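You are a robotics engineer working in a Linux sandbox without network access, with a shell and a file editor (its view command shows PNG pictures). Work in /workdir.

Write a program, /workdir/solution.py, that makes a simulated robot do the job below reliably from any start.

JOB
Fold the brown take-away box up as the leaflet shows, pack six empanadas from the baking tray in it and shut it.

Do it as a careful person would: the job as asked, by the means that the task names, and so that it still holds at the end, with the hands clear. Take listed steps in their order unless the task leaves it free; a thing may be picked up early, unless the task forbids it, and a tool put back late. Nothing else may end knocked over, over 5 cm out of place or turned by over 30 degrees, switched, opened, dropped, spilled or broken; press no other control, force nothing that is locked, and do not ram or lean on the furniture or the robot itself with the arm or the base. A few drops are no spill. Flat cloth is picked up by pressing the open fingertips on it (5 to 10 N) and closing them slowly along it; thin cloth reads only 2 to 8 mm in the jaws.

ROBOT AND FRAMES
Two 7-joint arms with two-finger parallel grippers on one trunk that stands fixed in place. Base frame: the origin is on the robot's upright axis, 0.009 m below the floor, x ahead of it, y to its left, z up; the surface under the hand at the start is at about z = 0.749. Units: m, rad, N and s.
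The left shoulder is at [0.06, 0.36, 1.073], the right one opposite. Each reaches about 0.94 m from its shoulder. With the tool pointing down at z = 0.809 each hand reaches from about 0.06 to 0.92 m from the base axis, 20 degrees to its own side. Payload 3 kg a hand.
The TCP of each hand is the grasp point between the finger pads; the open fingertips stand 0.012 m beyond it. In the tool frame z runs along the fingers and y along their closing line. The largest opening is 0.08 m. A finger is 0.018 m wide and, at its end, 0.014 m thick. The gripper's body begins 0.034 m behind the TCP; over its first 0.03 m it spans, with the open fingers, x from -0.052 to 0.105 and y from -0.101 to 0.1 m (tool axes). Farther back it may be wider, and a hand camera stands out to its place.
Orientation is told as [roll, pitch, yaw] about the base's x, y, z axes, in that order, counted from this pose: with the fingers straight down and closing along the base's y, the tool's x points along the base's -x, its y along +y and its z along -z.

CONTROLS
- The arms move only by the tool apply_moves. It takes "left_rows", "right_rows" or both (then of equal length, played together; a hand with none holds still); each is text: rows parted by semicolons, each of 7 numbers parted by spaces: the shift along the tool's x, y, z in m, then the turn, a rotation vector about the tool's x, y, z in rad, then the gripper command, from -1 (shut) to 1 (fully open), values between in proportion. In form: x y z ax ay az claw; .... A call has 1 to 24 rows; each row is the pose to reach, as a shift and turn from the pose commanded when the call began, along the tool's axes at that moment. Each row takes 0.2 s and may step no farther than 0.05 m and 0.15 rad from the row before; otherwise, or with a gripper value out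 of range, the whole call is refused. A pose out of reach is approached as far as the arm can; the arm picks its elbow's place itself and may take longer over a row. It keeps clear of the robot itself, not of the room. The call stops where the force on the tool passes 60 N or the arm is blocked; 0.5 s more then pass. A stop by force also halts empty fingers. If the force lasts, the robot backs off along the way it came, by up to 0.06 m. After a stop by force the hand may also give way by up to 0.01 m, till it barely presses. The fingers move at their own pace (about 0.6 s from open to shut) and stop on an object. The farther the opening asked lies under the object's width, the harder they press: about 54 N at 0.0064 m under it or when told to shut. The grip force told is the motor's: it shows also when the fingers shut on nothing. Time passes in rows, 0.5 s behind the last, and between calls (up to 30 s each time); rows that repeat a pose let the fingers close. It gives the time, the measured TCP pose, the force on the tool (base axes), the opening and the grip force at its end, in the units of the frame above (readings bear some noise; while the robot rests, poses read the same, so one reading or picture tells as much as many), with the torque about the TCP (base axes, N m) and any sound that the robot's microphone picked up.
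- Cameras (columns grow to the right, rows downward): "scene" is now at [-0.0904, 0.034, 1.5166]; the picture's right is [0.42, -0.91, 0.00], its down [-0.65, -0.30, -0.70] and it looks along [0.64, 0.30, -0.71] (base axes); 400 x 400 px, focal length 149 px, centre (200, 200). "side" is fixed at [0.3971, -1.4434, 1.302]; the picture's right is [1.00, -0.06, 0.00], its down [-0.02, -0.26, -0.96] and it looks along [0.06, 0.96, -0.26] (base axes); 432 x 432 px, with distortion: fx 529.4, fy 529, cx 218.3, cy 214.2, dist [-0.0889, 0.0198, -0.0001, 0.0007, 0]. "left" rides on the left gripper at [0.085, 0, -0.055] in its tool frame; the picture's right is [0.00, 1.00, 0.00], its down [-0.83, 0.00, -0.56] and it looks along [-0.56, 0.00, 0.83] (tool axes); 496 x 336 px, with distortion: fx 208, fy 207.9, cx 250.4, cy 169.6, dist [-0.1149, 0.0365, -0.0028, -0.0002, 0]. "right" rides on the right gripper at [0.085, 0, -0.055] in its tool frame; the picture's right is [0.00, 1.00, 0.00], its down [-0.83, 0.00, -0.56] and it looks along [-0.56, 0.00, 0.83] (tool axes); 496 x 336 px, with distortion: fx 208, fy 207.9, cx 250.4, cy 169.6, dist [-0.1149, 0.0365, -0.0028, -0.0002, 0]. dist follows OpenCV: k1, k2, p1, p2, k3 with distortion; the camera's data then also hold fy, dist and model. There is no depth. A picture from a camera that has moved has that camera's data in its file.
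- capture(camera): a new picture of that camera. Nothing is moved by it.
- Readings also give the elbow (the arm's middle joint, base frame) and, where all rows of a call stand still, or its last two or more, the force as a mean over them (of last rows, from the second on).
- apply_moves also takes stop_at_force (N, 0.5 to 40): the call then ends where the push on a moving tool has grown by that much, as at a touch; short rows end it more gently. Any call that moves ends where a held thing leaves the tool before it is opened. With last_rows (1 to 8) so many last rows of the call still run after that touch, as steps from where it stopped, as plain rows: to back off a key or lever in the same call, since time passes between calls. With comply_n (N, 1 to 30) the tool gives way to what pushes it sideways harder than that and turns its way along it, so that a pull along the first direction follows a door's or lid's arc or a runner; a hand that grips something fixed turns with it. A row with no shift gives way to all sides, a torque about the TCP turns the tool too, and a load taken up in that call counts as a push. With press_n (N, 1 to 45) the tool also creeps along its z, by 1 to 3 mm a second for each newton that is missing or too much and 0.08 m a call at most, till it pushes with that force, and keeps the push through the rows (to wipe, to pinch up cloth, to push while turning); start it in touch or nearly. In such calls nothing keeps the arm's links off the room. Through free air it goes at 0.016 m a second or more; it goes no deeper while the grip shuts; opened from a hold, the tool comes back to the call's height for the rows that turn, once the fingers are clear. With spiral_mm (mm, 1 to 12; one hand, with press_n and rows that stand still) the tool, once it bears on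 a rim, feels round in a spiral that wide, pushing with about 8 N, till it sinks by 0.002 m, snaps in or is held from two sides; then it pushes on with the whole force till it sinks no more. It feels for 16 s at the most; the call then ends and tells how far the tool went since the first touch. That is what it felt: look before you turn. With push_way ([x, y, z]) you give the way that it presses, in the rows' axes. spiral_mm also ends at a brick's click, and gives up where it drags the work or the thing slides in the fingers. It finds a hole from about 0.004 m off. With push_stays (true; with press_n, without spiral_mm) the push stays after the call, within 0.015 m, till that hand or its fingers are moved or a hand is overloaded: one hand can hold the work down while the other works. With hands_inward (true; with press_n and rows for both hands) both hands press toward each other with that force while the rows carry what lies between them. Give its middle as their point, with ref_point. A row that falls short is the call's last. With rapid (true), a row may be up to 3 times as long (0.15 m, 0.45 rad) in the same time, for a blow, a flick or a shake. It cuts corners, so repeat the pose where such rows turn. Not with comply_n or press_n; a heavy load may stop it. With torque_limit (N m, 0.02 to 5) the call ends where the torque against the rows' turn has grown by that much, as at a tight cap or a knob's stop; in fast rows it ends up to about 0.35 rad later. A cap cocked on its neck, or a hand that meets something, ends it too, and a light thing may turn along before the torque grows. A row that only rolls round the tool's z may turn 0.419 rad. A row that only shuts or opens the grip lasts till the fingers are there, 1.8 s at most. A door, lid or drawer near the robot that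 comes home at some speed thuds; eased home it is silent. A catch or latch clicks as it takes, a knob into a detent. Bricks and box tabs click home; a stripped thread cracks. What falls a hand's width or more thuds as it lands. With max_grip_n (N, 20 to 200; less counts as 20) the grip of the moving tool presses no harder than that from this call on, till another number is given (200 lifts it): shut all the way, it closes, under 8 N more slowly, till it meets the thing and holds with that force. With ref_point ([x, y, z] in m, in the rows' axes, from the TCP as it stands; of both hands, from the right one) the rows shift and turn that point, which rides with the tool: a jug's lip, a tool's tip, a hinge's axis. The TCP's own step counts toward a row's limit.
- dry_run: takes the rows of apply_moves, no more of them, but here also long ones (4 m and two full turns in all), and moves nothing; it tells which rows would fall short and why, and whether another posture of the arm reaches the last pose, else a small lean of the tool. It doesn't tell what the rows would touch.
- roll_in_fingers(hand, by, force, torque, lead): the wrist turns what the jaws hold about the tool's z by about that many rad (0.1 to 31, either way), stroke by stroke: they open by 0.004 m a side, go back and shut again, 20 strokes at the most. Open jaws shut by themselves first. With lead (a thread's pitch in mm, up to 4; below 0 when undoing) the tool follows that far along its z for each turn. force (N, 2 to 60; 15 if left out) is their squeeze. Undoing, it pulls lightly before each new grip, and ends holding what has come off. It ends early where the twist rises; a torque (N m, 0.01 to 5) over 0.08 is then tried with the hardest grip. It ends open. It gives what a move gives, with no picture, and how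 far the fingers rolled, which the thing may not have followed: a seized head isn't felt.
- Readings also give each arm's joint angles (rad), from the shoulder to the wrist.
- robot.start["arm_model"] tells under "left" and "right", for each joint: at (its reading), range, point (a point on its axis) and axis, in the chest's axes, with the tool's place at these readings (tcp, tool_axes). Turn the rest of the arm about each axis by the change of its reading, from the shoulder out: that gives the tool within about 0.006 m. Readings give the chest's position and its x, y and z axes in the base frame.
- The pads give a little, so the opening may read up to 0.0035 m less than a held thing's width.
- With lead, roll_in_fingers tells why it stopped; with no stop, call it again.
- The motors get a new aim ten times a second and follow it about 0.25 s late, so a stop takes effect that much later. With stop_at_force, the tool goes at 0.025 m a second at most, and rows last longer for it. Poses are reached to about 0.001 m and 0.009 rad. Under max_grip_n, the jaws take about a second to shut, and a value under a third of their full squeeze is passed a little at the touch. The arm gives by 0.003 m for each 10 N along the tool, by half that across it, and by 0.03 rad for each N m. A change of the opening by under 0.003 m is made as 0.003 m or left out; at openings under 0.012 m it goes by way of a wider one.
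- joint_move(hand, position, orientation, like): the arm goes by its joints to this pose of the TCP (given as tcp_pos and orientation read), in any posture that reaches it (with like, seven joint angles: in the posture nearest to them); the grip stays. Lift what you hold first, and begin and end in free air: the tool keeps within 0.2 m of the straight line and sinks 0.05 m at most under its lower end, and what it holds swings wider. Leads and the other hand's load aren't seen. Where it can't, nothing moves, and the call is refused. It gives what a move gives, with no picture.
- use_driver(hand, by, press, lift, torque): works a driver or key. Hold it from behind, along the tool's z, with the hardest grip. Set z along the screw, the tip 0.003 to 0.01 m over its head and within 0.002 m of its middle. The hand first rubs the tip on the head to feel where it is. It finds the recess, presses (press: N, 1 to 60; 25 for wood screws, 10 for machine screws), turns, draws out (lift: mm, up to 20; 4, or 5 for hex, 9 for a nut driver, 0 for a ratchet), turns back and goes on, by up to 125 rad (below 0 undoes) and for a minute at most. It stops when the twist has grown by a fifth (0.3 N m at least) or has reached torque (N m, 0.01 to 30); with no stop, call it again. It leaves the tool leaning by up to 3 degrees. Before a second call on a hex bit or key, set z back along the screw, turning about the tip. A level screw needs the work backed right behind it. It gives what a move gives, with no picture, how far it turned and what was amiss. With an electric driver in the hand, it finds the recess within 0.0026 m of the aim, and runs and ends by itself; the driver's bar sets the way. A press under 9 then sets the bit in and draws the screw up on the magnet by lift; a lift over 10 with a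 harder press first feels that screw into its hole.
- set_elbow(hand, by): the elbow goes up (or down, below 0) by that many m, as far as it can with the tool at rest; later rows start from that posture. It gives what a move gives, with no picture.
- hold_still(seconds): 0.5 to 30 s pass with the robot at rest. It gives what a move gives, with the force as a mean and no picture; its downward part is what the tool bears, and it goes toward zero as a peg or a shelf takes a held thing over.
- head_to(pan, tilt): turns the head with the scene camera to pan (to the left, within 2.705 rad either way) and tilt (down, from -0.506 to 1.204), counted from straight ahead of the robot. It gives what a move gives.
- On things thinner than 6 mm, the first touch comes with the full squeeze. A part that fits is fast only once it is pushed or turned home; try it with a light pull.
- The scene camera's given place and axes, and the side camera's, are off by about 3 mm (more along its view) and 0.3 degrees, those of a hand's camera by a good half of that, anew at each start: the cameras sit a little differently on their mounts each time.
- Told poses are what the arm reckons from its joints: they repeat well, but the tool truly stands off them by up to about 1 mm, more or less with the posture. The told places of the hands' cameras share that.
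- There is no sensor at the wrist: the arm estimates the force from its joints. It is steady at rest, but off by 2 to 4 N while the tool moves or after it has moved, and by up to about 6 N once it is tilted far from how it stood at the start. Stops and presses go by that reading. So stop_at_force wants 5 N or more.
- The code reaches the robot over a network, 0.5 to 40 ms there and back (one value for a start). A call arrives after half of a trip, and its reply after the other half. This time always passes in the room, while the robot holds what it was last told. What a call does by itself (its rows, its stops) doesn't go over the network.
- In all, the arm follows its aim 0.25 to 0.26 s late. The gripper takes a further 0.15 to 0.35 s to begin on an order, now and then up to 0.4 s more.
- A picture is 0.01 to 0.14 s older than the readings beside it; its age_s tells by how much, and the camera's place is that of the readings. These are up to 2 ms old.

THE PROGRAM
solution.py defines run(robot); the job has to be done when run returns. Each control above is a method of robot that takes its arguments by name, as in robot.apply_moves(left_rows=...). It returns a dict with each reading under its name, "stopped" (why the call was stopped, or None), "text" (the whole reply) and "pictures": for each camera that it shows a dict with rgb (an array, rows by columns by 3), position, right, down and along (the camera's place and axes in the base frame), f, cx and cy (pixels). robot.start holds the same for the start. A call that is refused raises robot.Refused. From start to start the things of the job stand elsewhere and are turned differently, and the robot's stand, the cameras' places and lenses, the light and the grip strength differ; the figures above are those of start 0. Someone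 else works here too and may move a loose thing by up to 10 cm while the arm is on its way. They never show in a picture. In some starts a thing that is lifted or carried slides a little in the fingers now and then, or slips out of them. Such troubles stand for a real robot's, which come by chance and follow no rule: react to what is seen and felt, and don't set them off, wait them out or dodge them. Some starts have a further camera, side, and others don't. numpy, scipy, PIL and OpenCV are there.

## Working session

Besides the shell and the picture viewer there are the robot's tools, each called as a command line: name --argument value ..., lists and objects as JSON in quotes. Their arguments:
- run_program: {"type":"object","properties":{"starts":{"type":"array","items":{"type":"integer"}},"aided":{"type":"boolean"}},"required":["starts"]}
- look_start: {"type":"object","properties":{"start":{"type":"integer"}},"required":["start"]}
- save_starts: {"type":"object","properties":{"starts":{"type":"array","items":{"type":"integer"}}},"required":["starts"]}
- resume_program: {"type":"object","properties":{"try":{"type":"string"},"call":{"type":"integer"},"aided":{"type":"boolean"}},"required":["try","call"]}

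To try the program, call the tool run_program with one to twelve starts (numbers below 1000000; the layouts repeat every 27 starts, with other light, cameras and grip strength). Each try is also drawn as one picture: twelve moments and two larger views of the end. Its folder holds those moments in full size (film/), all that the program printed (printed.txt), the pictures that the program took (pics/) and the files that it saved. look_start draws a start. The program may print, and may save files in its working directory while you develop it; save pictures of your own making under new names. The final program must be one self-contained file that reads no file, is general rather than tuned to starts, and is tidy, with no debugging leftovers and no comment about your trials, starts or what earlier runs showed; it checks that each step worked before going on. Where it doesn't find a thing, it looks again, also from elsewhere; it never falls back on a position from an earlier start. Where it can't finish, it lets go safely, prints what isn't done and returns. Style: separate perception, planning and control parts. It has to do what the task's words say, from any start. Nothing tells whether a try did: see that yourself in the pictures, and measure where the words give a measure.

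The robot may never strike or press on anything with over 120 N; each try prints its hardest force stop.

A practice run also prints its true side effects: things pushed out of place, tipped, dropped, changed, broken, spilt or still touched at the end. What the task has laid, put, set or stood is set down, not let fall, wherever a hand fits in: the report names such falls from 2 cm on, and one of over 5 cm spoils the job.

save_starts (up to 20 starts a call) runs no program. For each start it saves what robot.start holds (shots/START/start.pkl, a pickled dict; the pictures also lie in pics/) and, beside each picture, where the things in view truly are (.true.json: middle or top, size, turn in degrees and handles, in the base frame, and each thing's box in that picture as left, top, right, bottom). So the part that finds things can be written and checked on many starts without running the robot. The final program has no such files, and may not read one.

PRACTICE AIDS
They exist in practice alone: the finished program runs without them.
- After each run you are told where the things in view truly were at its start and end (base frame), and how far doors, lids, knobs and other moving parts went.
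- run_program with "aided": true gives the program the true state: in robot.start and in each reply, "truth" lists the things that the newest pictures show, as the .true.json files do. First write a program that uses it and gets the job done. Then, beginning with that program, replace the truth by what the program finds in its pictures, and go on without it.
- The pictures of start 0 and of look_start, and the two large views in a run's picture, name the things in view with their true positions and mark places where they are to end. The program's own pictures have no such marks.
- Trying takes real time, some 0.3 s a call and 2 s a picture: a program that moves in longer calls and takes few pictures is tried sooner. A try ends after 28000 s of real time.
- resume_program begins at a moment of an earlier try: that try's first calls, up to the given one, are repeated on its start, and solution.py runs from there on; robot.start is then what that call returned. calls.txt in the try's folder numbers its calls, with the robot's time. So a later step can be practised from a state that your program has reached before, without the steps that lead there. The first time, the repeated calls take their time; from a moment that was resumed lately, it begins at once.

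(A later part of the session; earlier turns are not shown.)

```bash
cd /workdir && ls && wc -l src/*.py
```

```text
pics
runs
shots
solution.py
src
start0
tools
v
    97 src/base.py
     8 src/cam.py
    89 src/dev.py
   160 src/e1.py
   154 src/s1_geometry.py
   437 src/s2_perception.py
   147 src/s3_planning.py
   193 src/s4_arms.py
   324 src/s5_fold.py
   163 src/s6_pack.py
    98 src/s7_lid.py
    72 src/s8_job.py
    11 src/x.py
    30 src/x2.py
    27 src/x3.py
    13 src/x4.py
  2023 total
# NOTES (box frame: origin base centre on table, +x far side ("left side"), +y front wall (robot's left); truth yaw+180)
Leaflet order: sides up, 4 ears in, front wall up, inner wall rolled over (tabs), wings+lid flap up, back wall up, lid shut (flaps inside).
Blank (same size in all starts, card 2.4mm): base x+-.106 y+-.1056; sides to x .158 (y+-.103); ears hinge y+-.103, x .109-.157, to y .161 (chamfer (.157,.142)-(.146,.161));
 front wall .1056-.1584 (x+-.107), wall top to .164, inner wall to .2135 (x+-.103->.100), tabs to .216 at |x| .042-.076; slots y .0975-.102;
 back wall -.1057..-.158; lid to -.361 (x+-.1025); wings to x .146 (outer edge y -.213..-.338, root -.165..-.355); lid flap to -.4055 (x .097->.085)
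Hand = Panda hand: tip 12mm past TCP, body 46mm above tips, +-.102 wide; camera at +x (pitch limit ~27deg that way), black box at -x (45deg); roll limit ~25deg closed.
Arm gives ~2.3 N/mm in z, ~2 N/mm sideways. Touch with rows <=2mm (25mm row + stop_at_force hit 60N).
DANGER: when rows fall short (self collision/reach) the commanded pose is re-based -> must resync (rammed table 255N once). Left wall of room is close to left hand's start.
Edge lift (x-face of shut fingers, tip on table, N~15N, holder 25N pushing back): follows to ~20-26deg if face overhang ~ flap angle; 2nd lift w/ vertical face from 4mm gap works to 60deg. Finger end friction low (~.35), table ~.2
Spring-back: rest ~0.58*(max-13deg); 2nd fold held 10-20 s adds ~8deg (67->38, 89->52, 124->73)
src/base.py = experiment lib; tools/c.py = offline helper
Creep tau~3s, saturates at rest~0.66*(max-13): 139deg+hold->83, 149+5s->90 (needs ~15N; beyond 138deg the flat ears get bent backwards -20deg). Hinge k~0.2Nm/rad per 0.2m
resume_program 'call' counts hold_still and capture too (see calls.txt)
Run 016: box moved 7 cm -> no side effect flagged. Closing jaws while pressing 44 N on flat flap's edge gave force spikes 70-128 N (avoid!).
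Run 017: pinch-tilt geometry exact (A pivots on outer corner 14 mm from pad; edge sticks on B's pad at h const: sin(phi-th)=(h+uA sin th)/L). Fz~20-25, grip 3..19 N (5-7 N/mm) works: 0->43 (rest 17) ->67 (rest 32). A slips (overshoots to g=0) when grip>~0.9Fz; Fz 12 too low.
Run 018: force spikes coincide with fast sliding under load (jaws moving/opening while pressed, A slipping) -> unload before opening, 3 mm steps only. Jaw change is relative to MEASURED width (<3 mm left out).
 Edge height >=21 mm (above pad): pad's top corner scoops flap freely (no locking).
Run 019/020: src/e1.py Stroke.stick (0->50/55, rest 26-28) + Stroke.fold (->136, rest 79; th=clip(.6*(phi-25),th0,25)) work. First lift needs B really ON the table at squeeze (hover 0.5 mm fails).
Run 022: e1.py ear() works (152->88); B must pass side's end wider (side may be 73deg; got 30 N). Pre-crease of inner wall goes all into H3 (141->82), H2 stays 1.
```

```bash
cd /workdir && cat src/s1_geometry.py
```

```text
"""Fold a take-away box, pack six empanadas in it and shut it, with two arms.

Parts: geometry (frames, the hand, the box), perception, planning, control
(arms and skills) and the job. Lengths are in metres, angles in degrees.
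"""
import re
from collections import namedtuple
from itertools import product

import cv2
import numpy as np
from scipy import ndimage
from scipy.optimize import least_squares
from scipy.spatial.transform import Rotation

# ======================================================================
# Geometry
# ======================================================================

HANDS = ('left', 'right')
OTHER = {'left': 'right', 'right': 'left'}
DOWN = np.diag([-1.0, 1.0, -1.0])   # tool axes: fingers down, closing along y
OPEN = 0.08                         # largest opening of the jaws
TIP = 0.012                         # fingertips beyond the TCP
FINGER = 0.014                      # a fingertip's thickness
HALF_FINGER = 0.009                 # half of a finger's width
BODY = 0.0466                       # the hand's body behind the fingertips
PAD = 0.018                         # height of a finger's pad
TABLE_GUESS = 0.749                 # the told height of the table, till it is measured

Pose = namedtuple('Pose', 'pos axes width', defaults=(None, None, None))


class Trouble(Exception):
    """A step could not be done."""


def vec(*values):
    return np.array(values, float)


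def sin(degrees):
    return np.sin(np.radians(degrees))


def cos(degrees):
    return np.cos(np.radians(degrees))


def wrap(degrees):
    return (degrees + 180.0) % 360.0 - 180.0


def heading(direction):
    return np.degrees(np.arctan2(direction[1], direction[0]))


def turn(axis, degrees):
    return Rotation.from_rotvec(np.radians(degrees) * np.asarray(axis, float)).as_matrix()


def about_x(degrees):
    return turn((1, 0, 0), degrees)


def about_z(degrees):
    return turn((0, 0, 1), degrees)


# The box's frame: origin on the table under the middle of its floor, +y toward
# the front wall, -y toward the lid. Panels are given as they lie in the blank.
CARD = 0.0024
SIDE_X, FRONT_Y, EAR_Y, WING_X = 0.106, 0.1056, 0.103, 0.1025
WALL, LID, WING, FLAP = 0.0524, 0.203, 0.0435, 0.0445
TOP_Y, INNER_Y, INNER_WALL = 0.1584, 0.164, 0.0551
LID_Y = -FRONT_Y - WALL
FLAP_Y = LID_Y - LID

Panel = namedtuple('Panel', 'parent hinge outward outline')


def blank_panels():
    """The panels of the blank by name, each after the one that it hangs on."""
    def mirrored(*half):
        return list(half) + [(-x, y) for x, y in reversed(half)]

    panels = {
        'floor': Panel(None, None, None, mirrored((SIDE_X, -FRONT_Y), (SIDE_X, FRONT_Y))),
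        'front': Panel('floor', (0, FRONT_Y), (0, 1), mirrored((0.107, FRONT_Y), (0.107, TOP_Y))),
        'top': Panel('front', (0, TOP_Y), (0, 1), mirrored((0.104, TOP_Y), (0.104, INNER_Y))),
        'inner': Panel('top', (0, INNER_Y), (0, 1), mirrored(
            (0.103, INNER_Y), (0.100, 0.2135), (0.076, 0.2135), (0.074, 0.2168),
            (0.044, 0.2168), (0.042, 0.2135))),
        'back': Panel('floor', (0, -FRONT_Y), (0, -1), mirrored((0.107, -FRONT_Y), (0.107, LID_Y))),
        'lid': Panel('back', (0, LID_Y), (0, -1), mirrored((WING_X, LID_Y), (WING_X, FLAP_Y))),
        'flap': Panel('lid', (0, FLAP_Y), (0, -1), mirrored((0.097, FLAP_Y), (0.085, FLAP_Y - FLAP))),
    }
    for sx in (-1, 1):
        rim = SIDE_X + WALL
        panels['side', sx] = Panel('floor', (sx * SIDE_X, 0), (sx, 0), [
            (sx * x, y) for x, y in ((SIDE_X, -EAR_Y), (rim, -EAR_Y), (rim, EAR_Y), (SIDE_X, EAR_Y))])
        panels['wing', sx] = Panel('lid', (sx * WING_X, -0.275), (sx, 0), [
            (sx * x, y) for x, y in ((WING_X, -0.165), (0.114, -0.169), (0.131, -0.187),
                                     (0.146, -0.213), (0.146, -0.338), (WING_X, -0.355))])
        for sy in (-1, 1):
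            panels['ear', sx, sy] = Panel(('side', sx), (0, sy * EAR_Y), (0, sy), [
                (sx * x, sy * y) for x, y in ((0.109, EAR_Y), (0.1565, EAR_Y), (0.1565, 0.143),
                                              (0.146, 0.1615), (0.109, 0.1615))])
    return panels


PANELS = blank_panels()


def along_outline(outline, spacing):
    """Points all round a polygon, its corners among them."""
    corners = np.array(outline, float)
    points = []
    for a, b in zip(corners, np.roll(corners, -1, 0)):
        count = int(np.ceil(np.linalg.norm(b - a) / spacing))
        points.extend(a + (b - a) * k / count for k in range(count))
    return np.array(points)


class Box:
    """Where the box is, how large it is and how far each crease is folded."""

    def __init__(self, state):
        self.state = {'scale': 1.0, **dict.fromkeys(PANELS, 0.0), **state}
        self.origin = vec(self['x'], self['y'], self['z'])
        self.axes = about_z(self['yaw'])

    def __getitem__(self, name):
        return self.state[name]

    def changed(self, values):
        return Box({**self.state, **values})

    def to_base(self, points):
        return self.origin + self['scale'] * np.asarray(points, float) @ self.axes.T

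    def from_base(self, points):
        return (np.asarray(points, float) - self.origin) @ self.axes / self['scale']

    def folds(self):
        """For each panel the turn and shift that take it from the blank to its place."""
        folds = {'floor': (np.eye(3), np.zeros(3))}
        for name, panel in PANELS.items():
            if panel.parent:
                axes, shift = folds[panel.parent]
                hinge = vec(*panel.hinge, CARD / 2)
                own = axes @ turn((panel.outward[1], -panel.outward[0], 0), self[name])
                folds[name] = (own, shift + axes @ hinge - own @ hinge)
        return folds
```

```bash
cd /workdir && cat src/s2_perception.py
```

```text
# ======================================================================
# Perception
# ======================================================================

# Colours are told apart by their warmth: log(red / blue), counted from white.
TABLE_WARMTH, CARD_WARMTH, PASTRY_WARMTH = -0.13, 0.17, 0.72
BLEED = 0.4                               # pixels by which blur widens bright card
PAD_MIDDLE = vec(0.0002, 0.005, 0.0016)   # of a pad's picture, tool axes, y from its face
RIMS = {name: np.insert(along_outline(panel.outline, 0.006), 2, CARD / 2, axis=1)
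        for name, panel in PANELS.items()}


def sample(image, pixels, outside=0.0):
    """Values of an image at pixel places that need not be whole."""
    return ndimage.map_coordinates(image, [pixels[..., 1] - 0.5, pixels[..., 0] - 0.5],
                                   order=1, cval=outside, output=np.float32)


def fill(mask, pixels):
    cv2.fillPoly(mask, [np.round((pixels - 0.5) * 8).astype(np.int32)], 1, shift=3)


class View:
    """A picture with its camera's geometry and the kind of each pixel."""

    def __init__(self, picture):
        self.rgb = cv2.GaussianBlur(picture['rgb'].astype(np.float32), (0, 0), 0.7)
        self.shape = self.rgb.shape[:2]
        self.position = np.array(picture['position'], float)
        self.axes = np.array([picture[k] for k in ('right', 'down', 'along')], float)
        self.focal = vec(picture['f'], picture.get('fy', picture['f']))
        self.centre = vec(picture['cx'], picture['cy'])
        self.dist = np.array(picture.get('dist', np.zeros(5)), float)
        self.warmth = np.log((self.rgb[..., 0] + 4) / (self.rgb[..., 2] + 4))
        self.seen = np.ones(self.shape, bool)
        self.card = self.table = self.evidence = None

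    def classify(self, white, solids):
        """Sorts the pixels, given white's warmth and the corners of what blocks the view."""
        hidden = np.zeros(self.shape, np.uint8)
        for corners in solids:
            if ((corners - self.position) @ self.axes[2]).min() > 0:
                fill(hidden, cv2.convexHull(self.project(corners).astype(np.float32))[:, 0])
        self.seen = hidden == 0
        self.warmth = self.warmth - white
        reddish = np.log((self.rgb[..., 0] + 4) / (self.rgb[..., 1] + 4)) > white / 2 - 0.06
        self.card = self.seen & reddish & (self.warmth > CARD_WARMTH)
        self.table = self.seen & (self.warmth < TABLE_WARMTH)
        self.evidence = np.where(self.card, 1.0, np.where(self.table, -1.0, -0.4)) * self.seen

    def project(self, points):
        local = (np.asarray(points, float) - self.position) @ self.axes.T
        flat = local[..., :2] / np.maximum(local[..., 2:], 0.01)
        x, y = np.clip(flat[..., 0], -2, 2), np.clip(flat[..., 1], -2, 2)
        k1, k2, p1, p2, k3 = self.dist
        r2 = np.minimum(x * x + y * y, 3.2)
        radial = 1 + r2 * (k1 + r2 * (k2 + r2 * k3))
        skew = np.stack([2 * p1 * x * y + p2 * (r2 + 2 * x * x), p1 * (r2 + 2 * y * y) + 2 * p2 * x * y], -1)
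        return (flat * radial[..., None] + skew) * self.focal + self.centre

    def rays(self, pixels):
        flat = ((np.asarray(pixels, float) - self.centre) / self.focal).reshape(-1, 1, 2)
        flat = cv2.undistortPoints(flat, np.eye(3), self.dist)[:, 0]
        return np.insert(flat, 2, 1.0, axis=1) @ self.axes

    def on_level(self, pixels, z):
        rays = self.rays(pixels)
        return self.position + rays * ((z - self.position[2]) / rays[:, 2:])

    def near(self, image, point, radius):
        """The median of an image round the place where a point shows."""
        u, v = self.project(point).astype(int)
        return float(np.median(image[v - radius:v + radius, u - radius:u + radius]))


class Grid:
    """Square cells on a level plane of the base frame."""

    def __init__(self, middle, half, cell):
        self.cell = cell
        self.corner = np.asarray(middle[:2]) - half
        steps = (np.arange(int(2 * half / cell)) + 0.5) * cell
        x, y = np.meshgrid(self.corner[0] + steps, self.corner[1] + steps)
        self.points = np.dstack([x, y, np.full_like(x, middle[2])])

    def cells(self, points):
        return (np.asarray(points)[..., :2] - self.corner) / self.cell

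    def gather(self, view, image):
        return sample(image.astype(np.float32), view.project(self.points))


def block(pose, xs, ys, zs):
    return pose.pos + np.array([(x, y, z) for x in xs for y in ys for z in zs]) @ pose.axes.T


def finger_solids(pose):
    half = pose.width / 2
    return [np.vstack([block(pose, (-0.012, 0.012), (s * (half - 0.003), s * (half + 0.017)), (TIP + 0.003,)),
                       block(pose, (-0.013, 0.013), (s * (half - 0.003), s * (half + 0.031)), (-0.036,))])
            for s in (-1, 1)]


def hand_solids(pose):
    """Convex pieces, as their corners, that cover a hand."""
    return finger_solids(pose) + [block(pose, (-0.055, 0.032), (-0.106, 0.106), (-0.032, -0.06))]


def arm_solids(pose):
    """The same for a hand with its camera and wrist."""
    return hand_solids(pose) + [block(pose, (-0.055, 0.035), (-0.106, 0.106), (-0.06, -0.11)),
                                block(pose, (0.0, 0.11), (-0.025, 0.025), (-0.03, -0.11)),
                                block(pose, (-0.07, 0.07), (-0.07, 0.07), (-0.11, -0.27))]


def mount_error(view, pose):
    """How far a hand's camera sits off its told place, in tool axes, by its two black pads."""
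    brightness = view.rgb.max(2)
    pixels, areas = [], []
    for s in (-1, 1):
        pad = pose.pos + pose.axes @ (PAD_MIDDLE * (1, s, 1) + (0, s * pose.width / 2, 0))
        dark = view.near(brightness, pad, 8)
        light = view.near(brightness, finger_shaft(pose, s), 4)
        blobs, _ = ndimage.label(ndimage.binary_opening(brightness < dark + 0.35 * (light - dark), np.ones((7, 7))))
        u, v = view.project(pad).astype(int)
        rows, columns = np.nonzero(blobs == blobs[v, u])
        pixels.append((columns.mean() + 0.5, rows.mean() + 0.5))
        areas.append(len(rows))
    rays = view.rays(pixels) @ pose.axes
    if max(areas) > 1.08 * min(areas) or rays[1, 1] - rays[0, 1] < 0.1:
        return None
    depth = (pose.width + 2 * PAD_MIDDLE[1]) / (rays[1, 1] - rays[0, 1])
    error = PAD_MIDDLE * (1, 0, 1) - depth * rays.mean(0) - (view.position - pose.pos) @ pose.axes
    return error if np.linalg.norm(error) < 0.01 else None


def finger_shaft(pose, side):
    return pose.pos + pose.axes @ vec(0.003, side * (pose.width / 2 + 0.012), -0.016)


def rims(box):
    """The rim points of each panel, and its normal, in the base frame."""
    return {name: (box.to_base(RIMS[name] @ axes.T + shift), box.axes @ axes[:, 2])
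            for name, (axes, shift) in box.folds().items()}


def silhouette(view, panel_rims):
    mask = np.zeros(view.shape, np.uint8)
    for points, _ in panel_rims.values():
        fill(mask, view.project(points))
    return mask


def likeness(box, views):
    """Pixels of card that the box explains, less those that it covers wrongly."""
    panel_rims = rims(box)
    return sum(view.evidence[silhouette(view, panel_rims) > 0].sum() for view in views)


def outline_offsets(view, panel_rims, reach):
    """Searches across the box's expected outline for the card's true edge.

    For each rim point it gives the outward direction in the picture, how many pixels out
    the edge lies, whether one was found, and whether the point is on the visible outline.
    """
    mask = silhouette(view, panel_rims)
    pixels, normals = [], []
    for points, normal in panel_rims.values():
        here = view.project(points)
        along = np.roll(here, -1, 0) - np.roll(here, 1, 0)
        out = along[:, ::-1] * (1, -1) / (np.linalg.norm(along, axis=1, keepdims=True) + 1e-9)
        out *= np.round(sample(mask, here - 2.5 * out) - sample(mask, here + 2.5 * out))[:, None]
        thickness = np.abs(((view.project(points + normal * CARD / 2) - here) * out).sum(1, keepdims=True))
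        pixels.append(here + out * thickness)
        normals.append(out)
    pixels, normals = np.vstack(pixels), np.vstack(normals)
    steps = np.arange(-reach - 3, reach + 3.1, 0.5)
    lines = pixels[:, None] + steps[:, None] * normals[:, None]
    shown = normals.any(1) & (sample(view.seen, lines[:, np.abs(steps) < 5]).min(1) > 0.99)
    warmth = np.minimum(sample(view.warmth, lines), 0.5)
    rows = np.arange(len(lines))[:, None]
    drop = ndimage.correlate1d(sample(view.evidence, lines), np.repeat([1, 0, -1], [6, 1, 6]) / 6, axis=1)
    best = 6 + np.argmax((drop - 0.5 * np.abs(steps) / reach)[:, 6:-6], 1)[:, None]
    edge = warmth[rows, best + np.arange(-6, 7)]
    inside, outside = edge[:, :2].mean(1, keepdims=True), edge[:, -2:].mean(1, keepdims=True)
    share = np.clip((edge - outside) / np.maximum(inside - outside, 0.05), 0, 1)
    offsets = steps[best[:, 0]] + (share.sum(1) - 6.5) * 0.5 - BLEED
    found = shown & (drop[rows, best][:, 0] > 0.9)
    return normals, offsets, found, shown


def fit_box(prior, views, spreads):
    """Fits the box's outline to the pictures.

    spreads tells which values may change and by about how much. It gives the box
    and the share of its visible outline on which an edge of card then lies.
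    """
    names = list(spreads)
    spread = np.array([spreads[name] for name in names], float)
    box, agreement = prior, 0.0
    for reach in (16, 16, 12, 8, 6, 4, 4, 3):
        panel_rims = rims(box)
        points = [np.vstack([p for p, _ in moved.values()]) for moved in [panel_rims] + [
            rims(box.changed({name: box[name] + 0.01 * spreads[name]})) for name in names]]
        slopes, offsets, visible = [], [], 1
        for view in views:
            normals, offset, found, shown = outline_offsets(view, panel_rims, reach)
            across = (view.project(np.array(points)[:, found]) * normals[found]).sum(2)
            slopes.append((across[1:] - across[0]).T / 0.01)
            offsets.append(offset[found])
            visible += shown.sum()
        slopes, offsets = np.vstack(slopes), np.concatenate(offsets)
        back = np.array([prior[name] - box[name] for name in names]) / spread
        step = np.zeros(len(names))
        for _ in range(4):
            weight = 0.2 / (1 + ((offsets - slopes @ step) / (reach / 3)) ** 2)
            step = np.linalg.solve(slopes.T * weight @ slopes + np.eye(len(names)),
                                   slopes.T @ (weight * offsets) + back)
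        box = box.changed({name: box[name] + change for name, change in zip(names, step * spread)})
        agreement = (np.abs(offsets - slopes @ step) < 2.5).sum() / max(visible, 40)
    return box, agreement


def search_box(box, views, half, turns):
    """Slides and turns the box's picture over the table till it covers the card best."""
    grid = Grid(box.origin, half + 0.5, 0.005)
    evidence = sum(grid.gather(view, view.evidence) for view in views)
    patch = Grid(box.origin, 0.5, grid.cell)
    best = (-np.inf, box)
    for change in turns:
        turned = box.changed({'yaw': box['yaw'] + change})
        shape = np.zeros(patch.points.shape[:2], np.uint8)
        for points, _ in rims(turned).values():
            fill(shape, patch.cells(points))
        _, score, _, place = cv2.minMaxLoc(cv2.matchTemplate(evidence, shape.astype(np.float32), cv2.TM_CCORR))
        if score > best[0]:
            x, y = box.origin[:2] + np.array(place) * grid.cell - half
            best = (score, turned.changed({'x': x, 'y': y}))
    return best[1]


def signed_distance(mask, cell):
    """How far each cell is from the mask; below zero inside it."""
    if not mask.any():
        return np.ones(mask.shape, np.float32)
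    return ((ndimage.distance_transform_edt(~mask) - ndimage.distance_transform_edt(mask)) * cell).astype(np.float32)


def large_parts(mask, cells):
    labels, count = ndimage.label(mask)
    return [labels == k for k in 1 + np.flatnonzero(np.bincount(labels.ravel(), minlength=count + 1)[1:] >= cells)]


class Room:
    """The table's top and what stands on it, as seen from above."""

    def __init__(self, views, box):
        self.grid = grid = Grid(box.origin, 0.9, 0.005)
        weights = [grid.gather(view, view.seen) / np.linalg.norm(grid.points - view.position, axis=2) ** 4
                   for view in views]

        def share(images):
            return sum(w * grid.gather(view, image) for w, view, image in zip(weights, views, images)) / (
                sum(weights) + 1e-9)

        bare = ndimage.binary_opening(share([view.table for view in views]) > 0.4)
        rows, columns = np.nonzero(sum(large_parts(bare, 0.03 / grid.cell ** 2), np.zeros(bare.shape)))
        if not len(rows):
            raise Trouble('the table is not seen')
        middle, size, angle = cv2.minAreaRect(grid.points[rows, columns, :2].astype(np.float32))
        self.middle, self.half, self.axes = vec(*middle), vec(*size) / 2, about_z(angle)[:2, :2]
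        covered = bare.astype(np.uint8)
        for points, _ in rims(box).values():
            fill(covered, grid.cells(points))
        things = ndimage.binary_opening((covered == 0) & (self.on_table(grid.points) > 0.03), np.ones((7, 7)))
        pastry = share([view.warmth > PASTRY_WARMTH for view in views]) > 0.5
        parts = large_parts(things, 0.005 / grid.cell ** 2)
        trays = [part for part in parts if pastry[part].mean() > 0.1 and part.sum() * grid.cell ** 2 < 0.12]
        if not trays:
            raise Trouble('the baking tray is not seen')
        tray = max(trays, key=lambda part: pastry[part].sum())
        self.tray = grid.points[tray].mean(0)
        self.tray_distance = signed_distance(tray, grid.cell)
        self.tall_distance = signed_distance((sum(parts) > 0) & ~tray, grid.cell)

    @property
    def to_wall(self):
        lengthwise = self.axes[:, np.argmax(self.half)]
        return vec(*lengthwise, 0) * np.sign((self.tray[:2] - self.middle) @ lengthwise)

    def on_table(self, points):
        """How far points lie inside the table's edges."""
        return (self.half - np.abs((points[..., :2] - self.middle) @ self.axes)).min(-1)

    def from_wall(self, points):
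        """How far points are from the wall in which the table ends beyond the tray."""
        return self.half.max() - (points[..., :2] - self.middle) @ self.to_wall[:2]

    def off_wall(self, point, gap):
        """The nearest point that keeps a gap to that wall."""
        return point - self.to_wall * max(0.0, gap - self.from_wall(point))

    def from_tray(self, points):
        return sample(self.tray_distance, self.grid.cells(points), 1.0)

    def from_tall(self, points):
        """How far points are from the leaflet and any other thing of unknown height."""
        return sample(self.tall_distance, self.grid.cells(points), 1.0)


class Eyes:
    """Takes pictures and keeps each camera's white and mounting."""

    def __init__(self, robot, arms):
        self.robot, self.arms = robot, arms
        self.whites = {hand: [] for hand in HANDS}
        self.mounts = {hand: [] for hand in HANDS}

    def view(self, camera):
        view = View(self.robot.capture(camera=camera)['pictures'][camera])
        poses = {hand: self.arms.pose(hand) for hand in HANDS}
        if camera not in HANDS:
            view.classify(np.median(view.warmth), arm_solids(poses['left']) + arm_solids(poses['right']))
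            return view
        pose = poses[camera]
        if pose.width > OPEN - 0.004 or not self.whites[camera]:
            self.whites[camera] += [view.near(view.warmth, finger_shaft(pose, s), 5) for s in (-1, 1)]
            error = mount_error(view, pose)
            self.mounts[camera] += [] if error is None else [error]
        if self.mounts[camera]:
            view.position += pose.axes @ np.median(self.mounts[camera], 0)
        view.classify(np.median(self.whites[camera][:4]), hand_solids(pose) + arm_solids(poses[OTHER[camera]]))
        return view


POSE_SPREADS = {'x': 0.02, 'y': 0.02, 'yaw': 5.0}
AGREED = 0.7    # share of the outline that a good fit explains


def find_blank(views, level):
    """The flat blank's rough place anywhere in front of the robot."""
    return search_box(Box({'x': 0.55, 'y': 0.0, 'z': level, 'yaw': 0.0}), views, 0.7, range(-180, 180, 4))


def search_creases(box, views, unsure):
    """Tries the angles of the creases that may have moved; it gives the box that covers the card best."""
    def score(option):
        return likeness(option, views) - 2 * sum(abs(option[name] - box[name]) for name in unsure)

    angles = [np.arange(low, high + 1, 5.0 * len(unsure) - 2) for low, high in unsure.values()]
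    return max((box.changed(dict(zip(unsure, option))) for option in product(*angles)), key=score)


def track_box(box, views, unsure):
    """Finds the box again near where it was; unsure gives the range of each crease that may have moved."""
    spreads = {**POSE_SPREADS, **{name: 3.0 for name in PANELS if box[name]}, **dict.fromkeys(unsure, 8.0)}
    best = (box, 0.0)
    for half in (0.0, 0.15):
        guess = search_box(best[0], views, half, range(-36, 37, 4)) if half else search_creases(box, views, unsure)
        guess, _ = fit_box(guess, views, POSE_SPREADS)
        best = max(best, fit_box(search_creases(guess, views, unsure), views, spreads), key=lambda result: result[1])
        if best[1] > AGREED + 0.1:
            break
    return best


Pastry = namedtuple('Pastry', 'middle yaw length width')
PASTRY_RIM = 0.0115     # height over the table at which an empanada is widest


def from_pastry(pastry, points):
    """About how far points lie outside an empanada's oval, seen from above."""
    local = (np.asarray(points)[..., :2] - pastry.middle[:2]) @ about_z(pastry.yaw)[:2, :2] + 1e-9
    half = vec(pastry.length, pastry.width) / 2
    radius = np.linalg.norm(local / half, axis=-1)
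    return radius * (radius - 1) / np.linalg.norm(local / half ** 2, axis=-1)


def match_ovals(grid, evidence):
    """Explains the evidence for pastry on a grid with ovals, the best fitting first."""
    patch = Grid(np.zeros(3), 22.6 * grid.cell, grid.cell).points
    ovals = [Pastry(np.zeros(3), yaw, 0.09, 0.045) for yaw in range(0, 180, 10)]
    kernels = []
    for oval in ovals:
        gap = from_pastry(oval, patch)
        inside, ring = gap < -0.001, (gap > 0.003) & (gap < 0.011)
        kernels.append((inside / inside.sum() - 0.5 * ring / ring.sum()).astype(np.float32))
    found, evidence = [], evidence.copy()
    while len(found) < 12:
        scores = np.array([cv2.filter2D(evidence, -1, kernel) for kernel in kernels])
        k, row, column = np.unravel_index(scores.argmax(), scores.shape)
        if scores[k, row, column] < 0.8:
            break
        found.append(ovals[k]._replace(middle=grid.points[row, column]))
        evidence[from_pastry(found[-1], grid.points) < 0] = -1
    return found


def measure_pastry(view, mask, level):
    """The place and size of an empanada from its pixels."""
    contours = cv2.findContours(mask.astype(np.uint8), cv2.RETR_EXTERNAL, cv2.CHAIN_APPROX_NONE)[0]
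    outline = view.on_level(max(contours, key=cv2.contourArea)[:, 0] + 0.5, level)
    moments = cv2.moments(1000 * outline[:, :2].astype(np.float32))
    yaw = heading((moments['mu20'] - moments['mu02'], 2 * moments['mu11'])) / 2
    local = outline @ about_z(yaw)
    return Pastry(about_z(yaw) @ (local.min(0) + local.max(0)) / 2, yaw, *np.ptp(local, axis=0)[:2])


def pastry_pixels(view, box):
    """Pastry is warmer than the card behind it, and upright card is warmer than flat card."""
    panel_rims = rims(box)
    upright = {name: rim for name, rim in panel_rims.items() if abs(rim[1][2]) < 0.7}
    on_card, on_wall = (cv2.dilate(silhouette(view, part), np.ones((7, 7))) > 0 for part in (panel_rims, upright))
    flat = view.warmth[view.card & on_card & ~on_wall]
    card = np.percentile(flat, 30) if len(flat) > 2000 else 0.45
    least = np.select([on_wall, on_card], [card + 0.38, card + 0.22], 0.45)
    return ndimage.binary_opening(view.seen & (view.warmth > least))


def find_pastries(view, box):
    """The empanadas that a picture shows, in the box or outside it."""
    mask = pastry_pixels(view, box)
    level = box['z'] + PASTRY_RIM
    grid = Grid(view.on_level(view.centre, level)[0], 0.33, 0.003)
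    steep = np.linalg.norm(grid.points - view.position, axis=2) < 2.3 * (view.position[2] - level)
    ovals = match_ovals(grid, grid.gather(view, np.where(mask, 1.0, -1.0) * view.seen) * steep)
    if not ovals:
        return []
    points = view.on_level(np.stack([columns, rows], 1) + 0.5, level)
    gaps = np.array([from_pastry(oval, points) for oval in ovals])
    owners = np.full(view.shape, -1)
    owners[rows, columns] = np.where(gaps.min(0) < 0.012, gaps.argmin(0), -1)
    return [measure_pastry(view, owners == k, level) for k in range(len(ovals))
            if np.percentile(view.warmth[owners == k], 75) > PASTRY_WARMTH]
```

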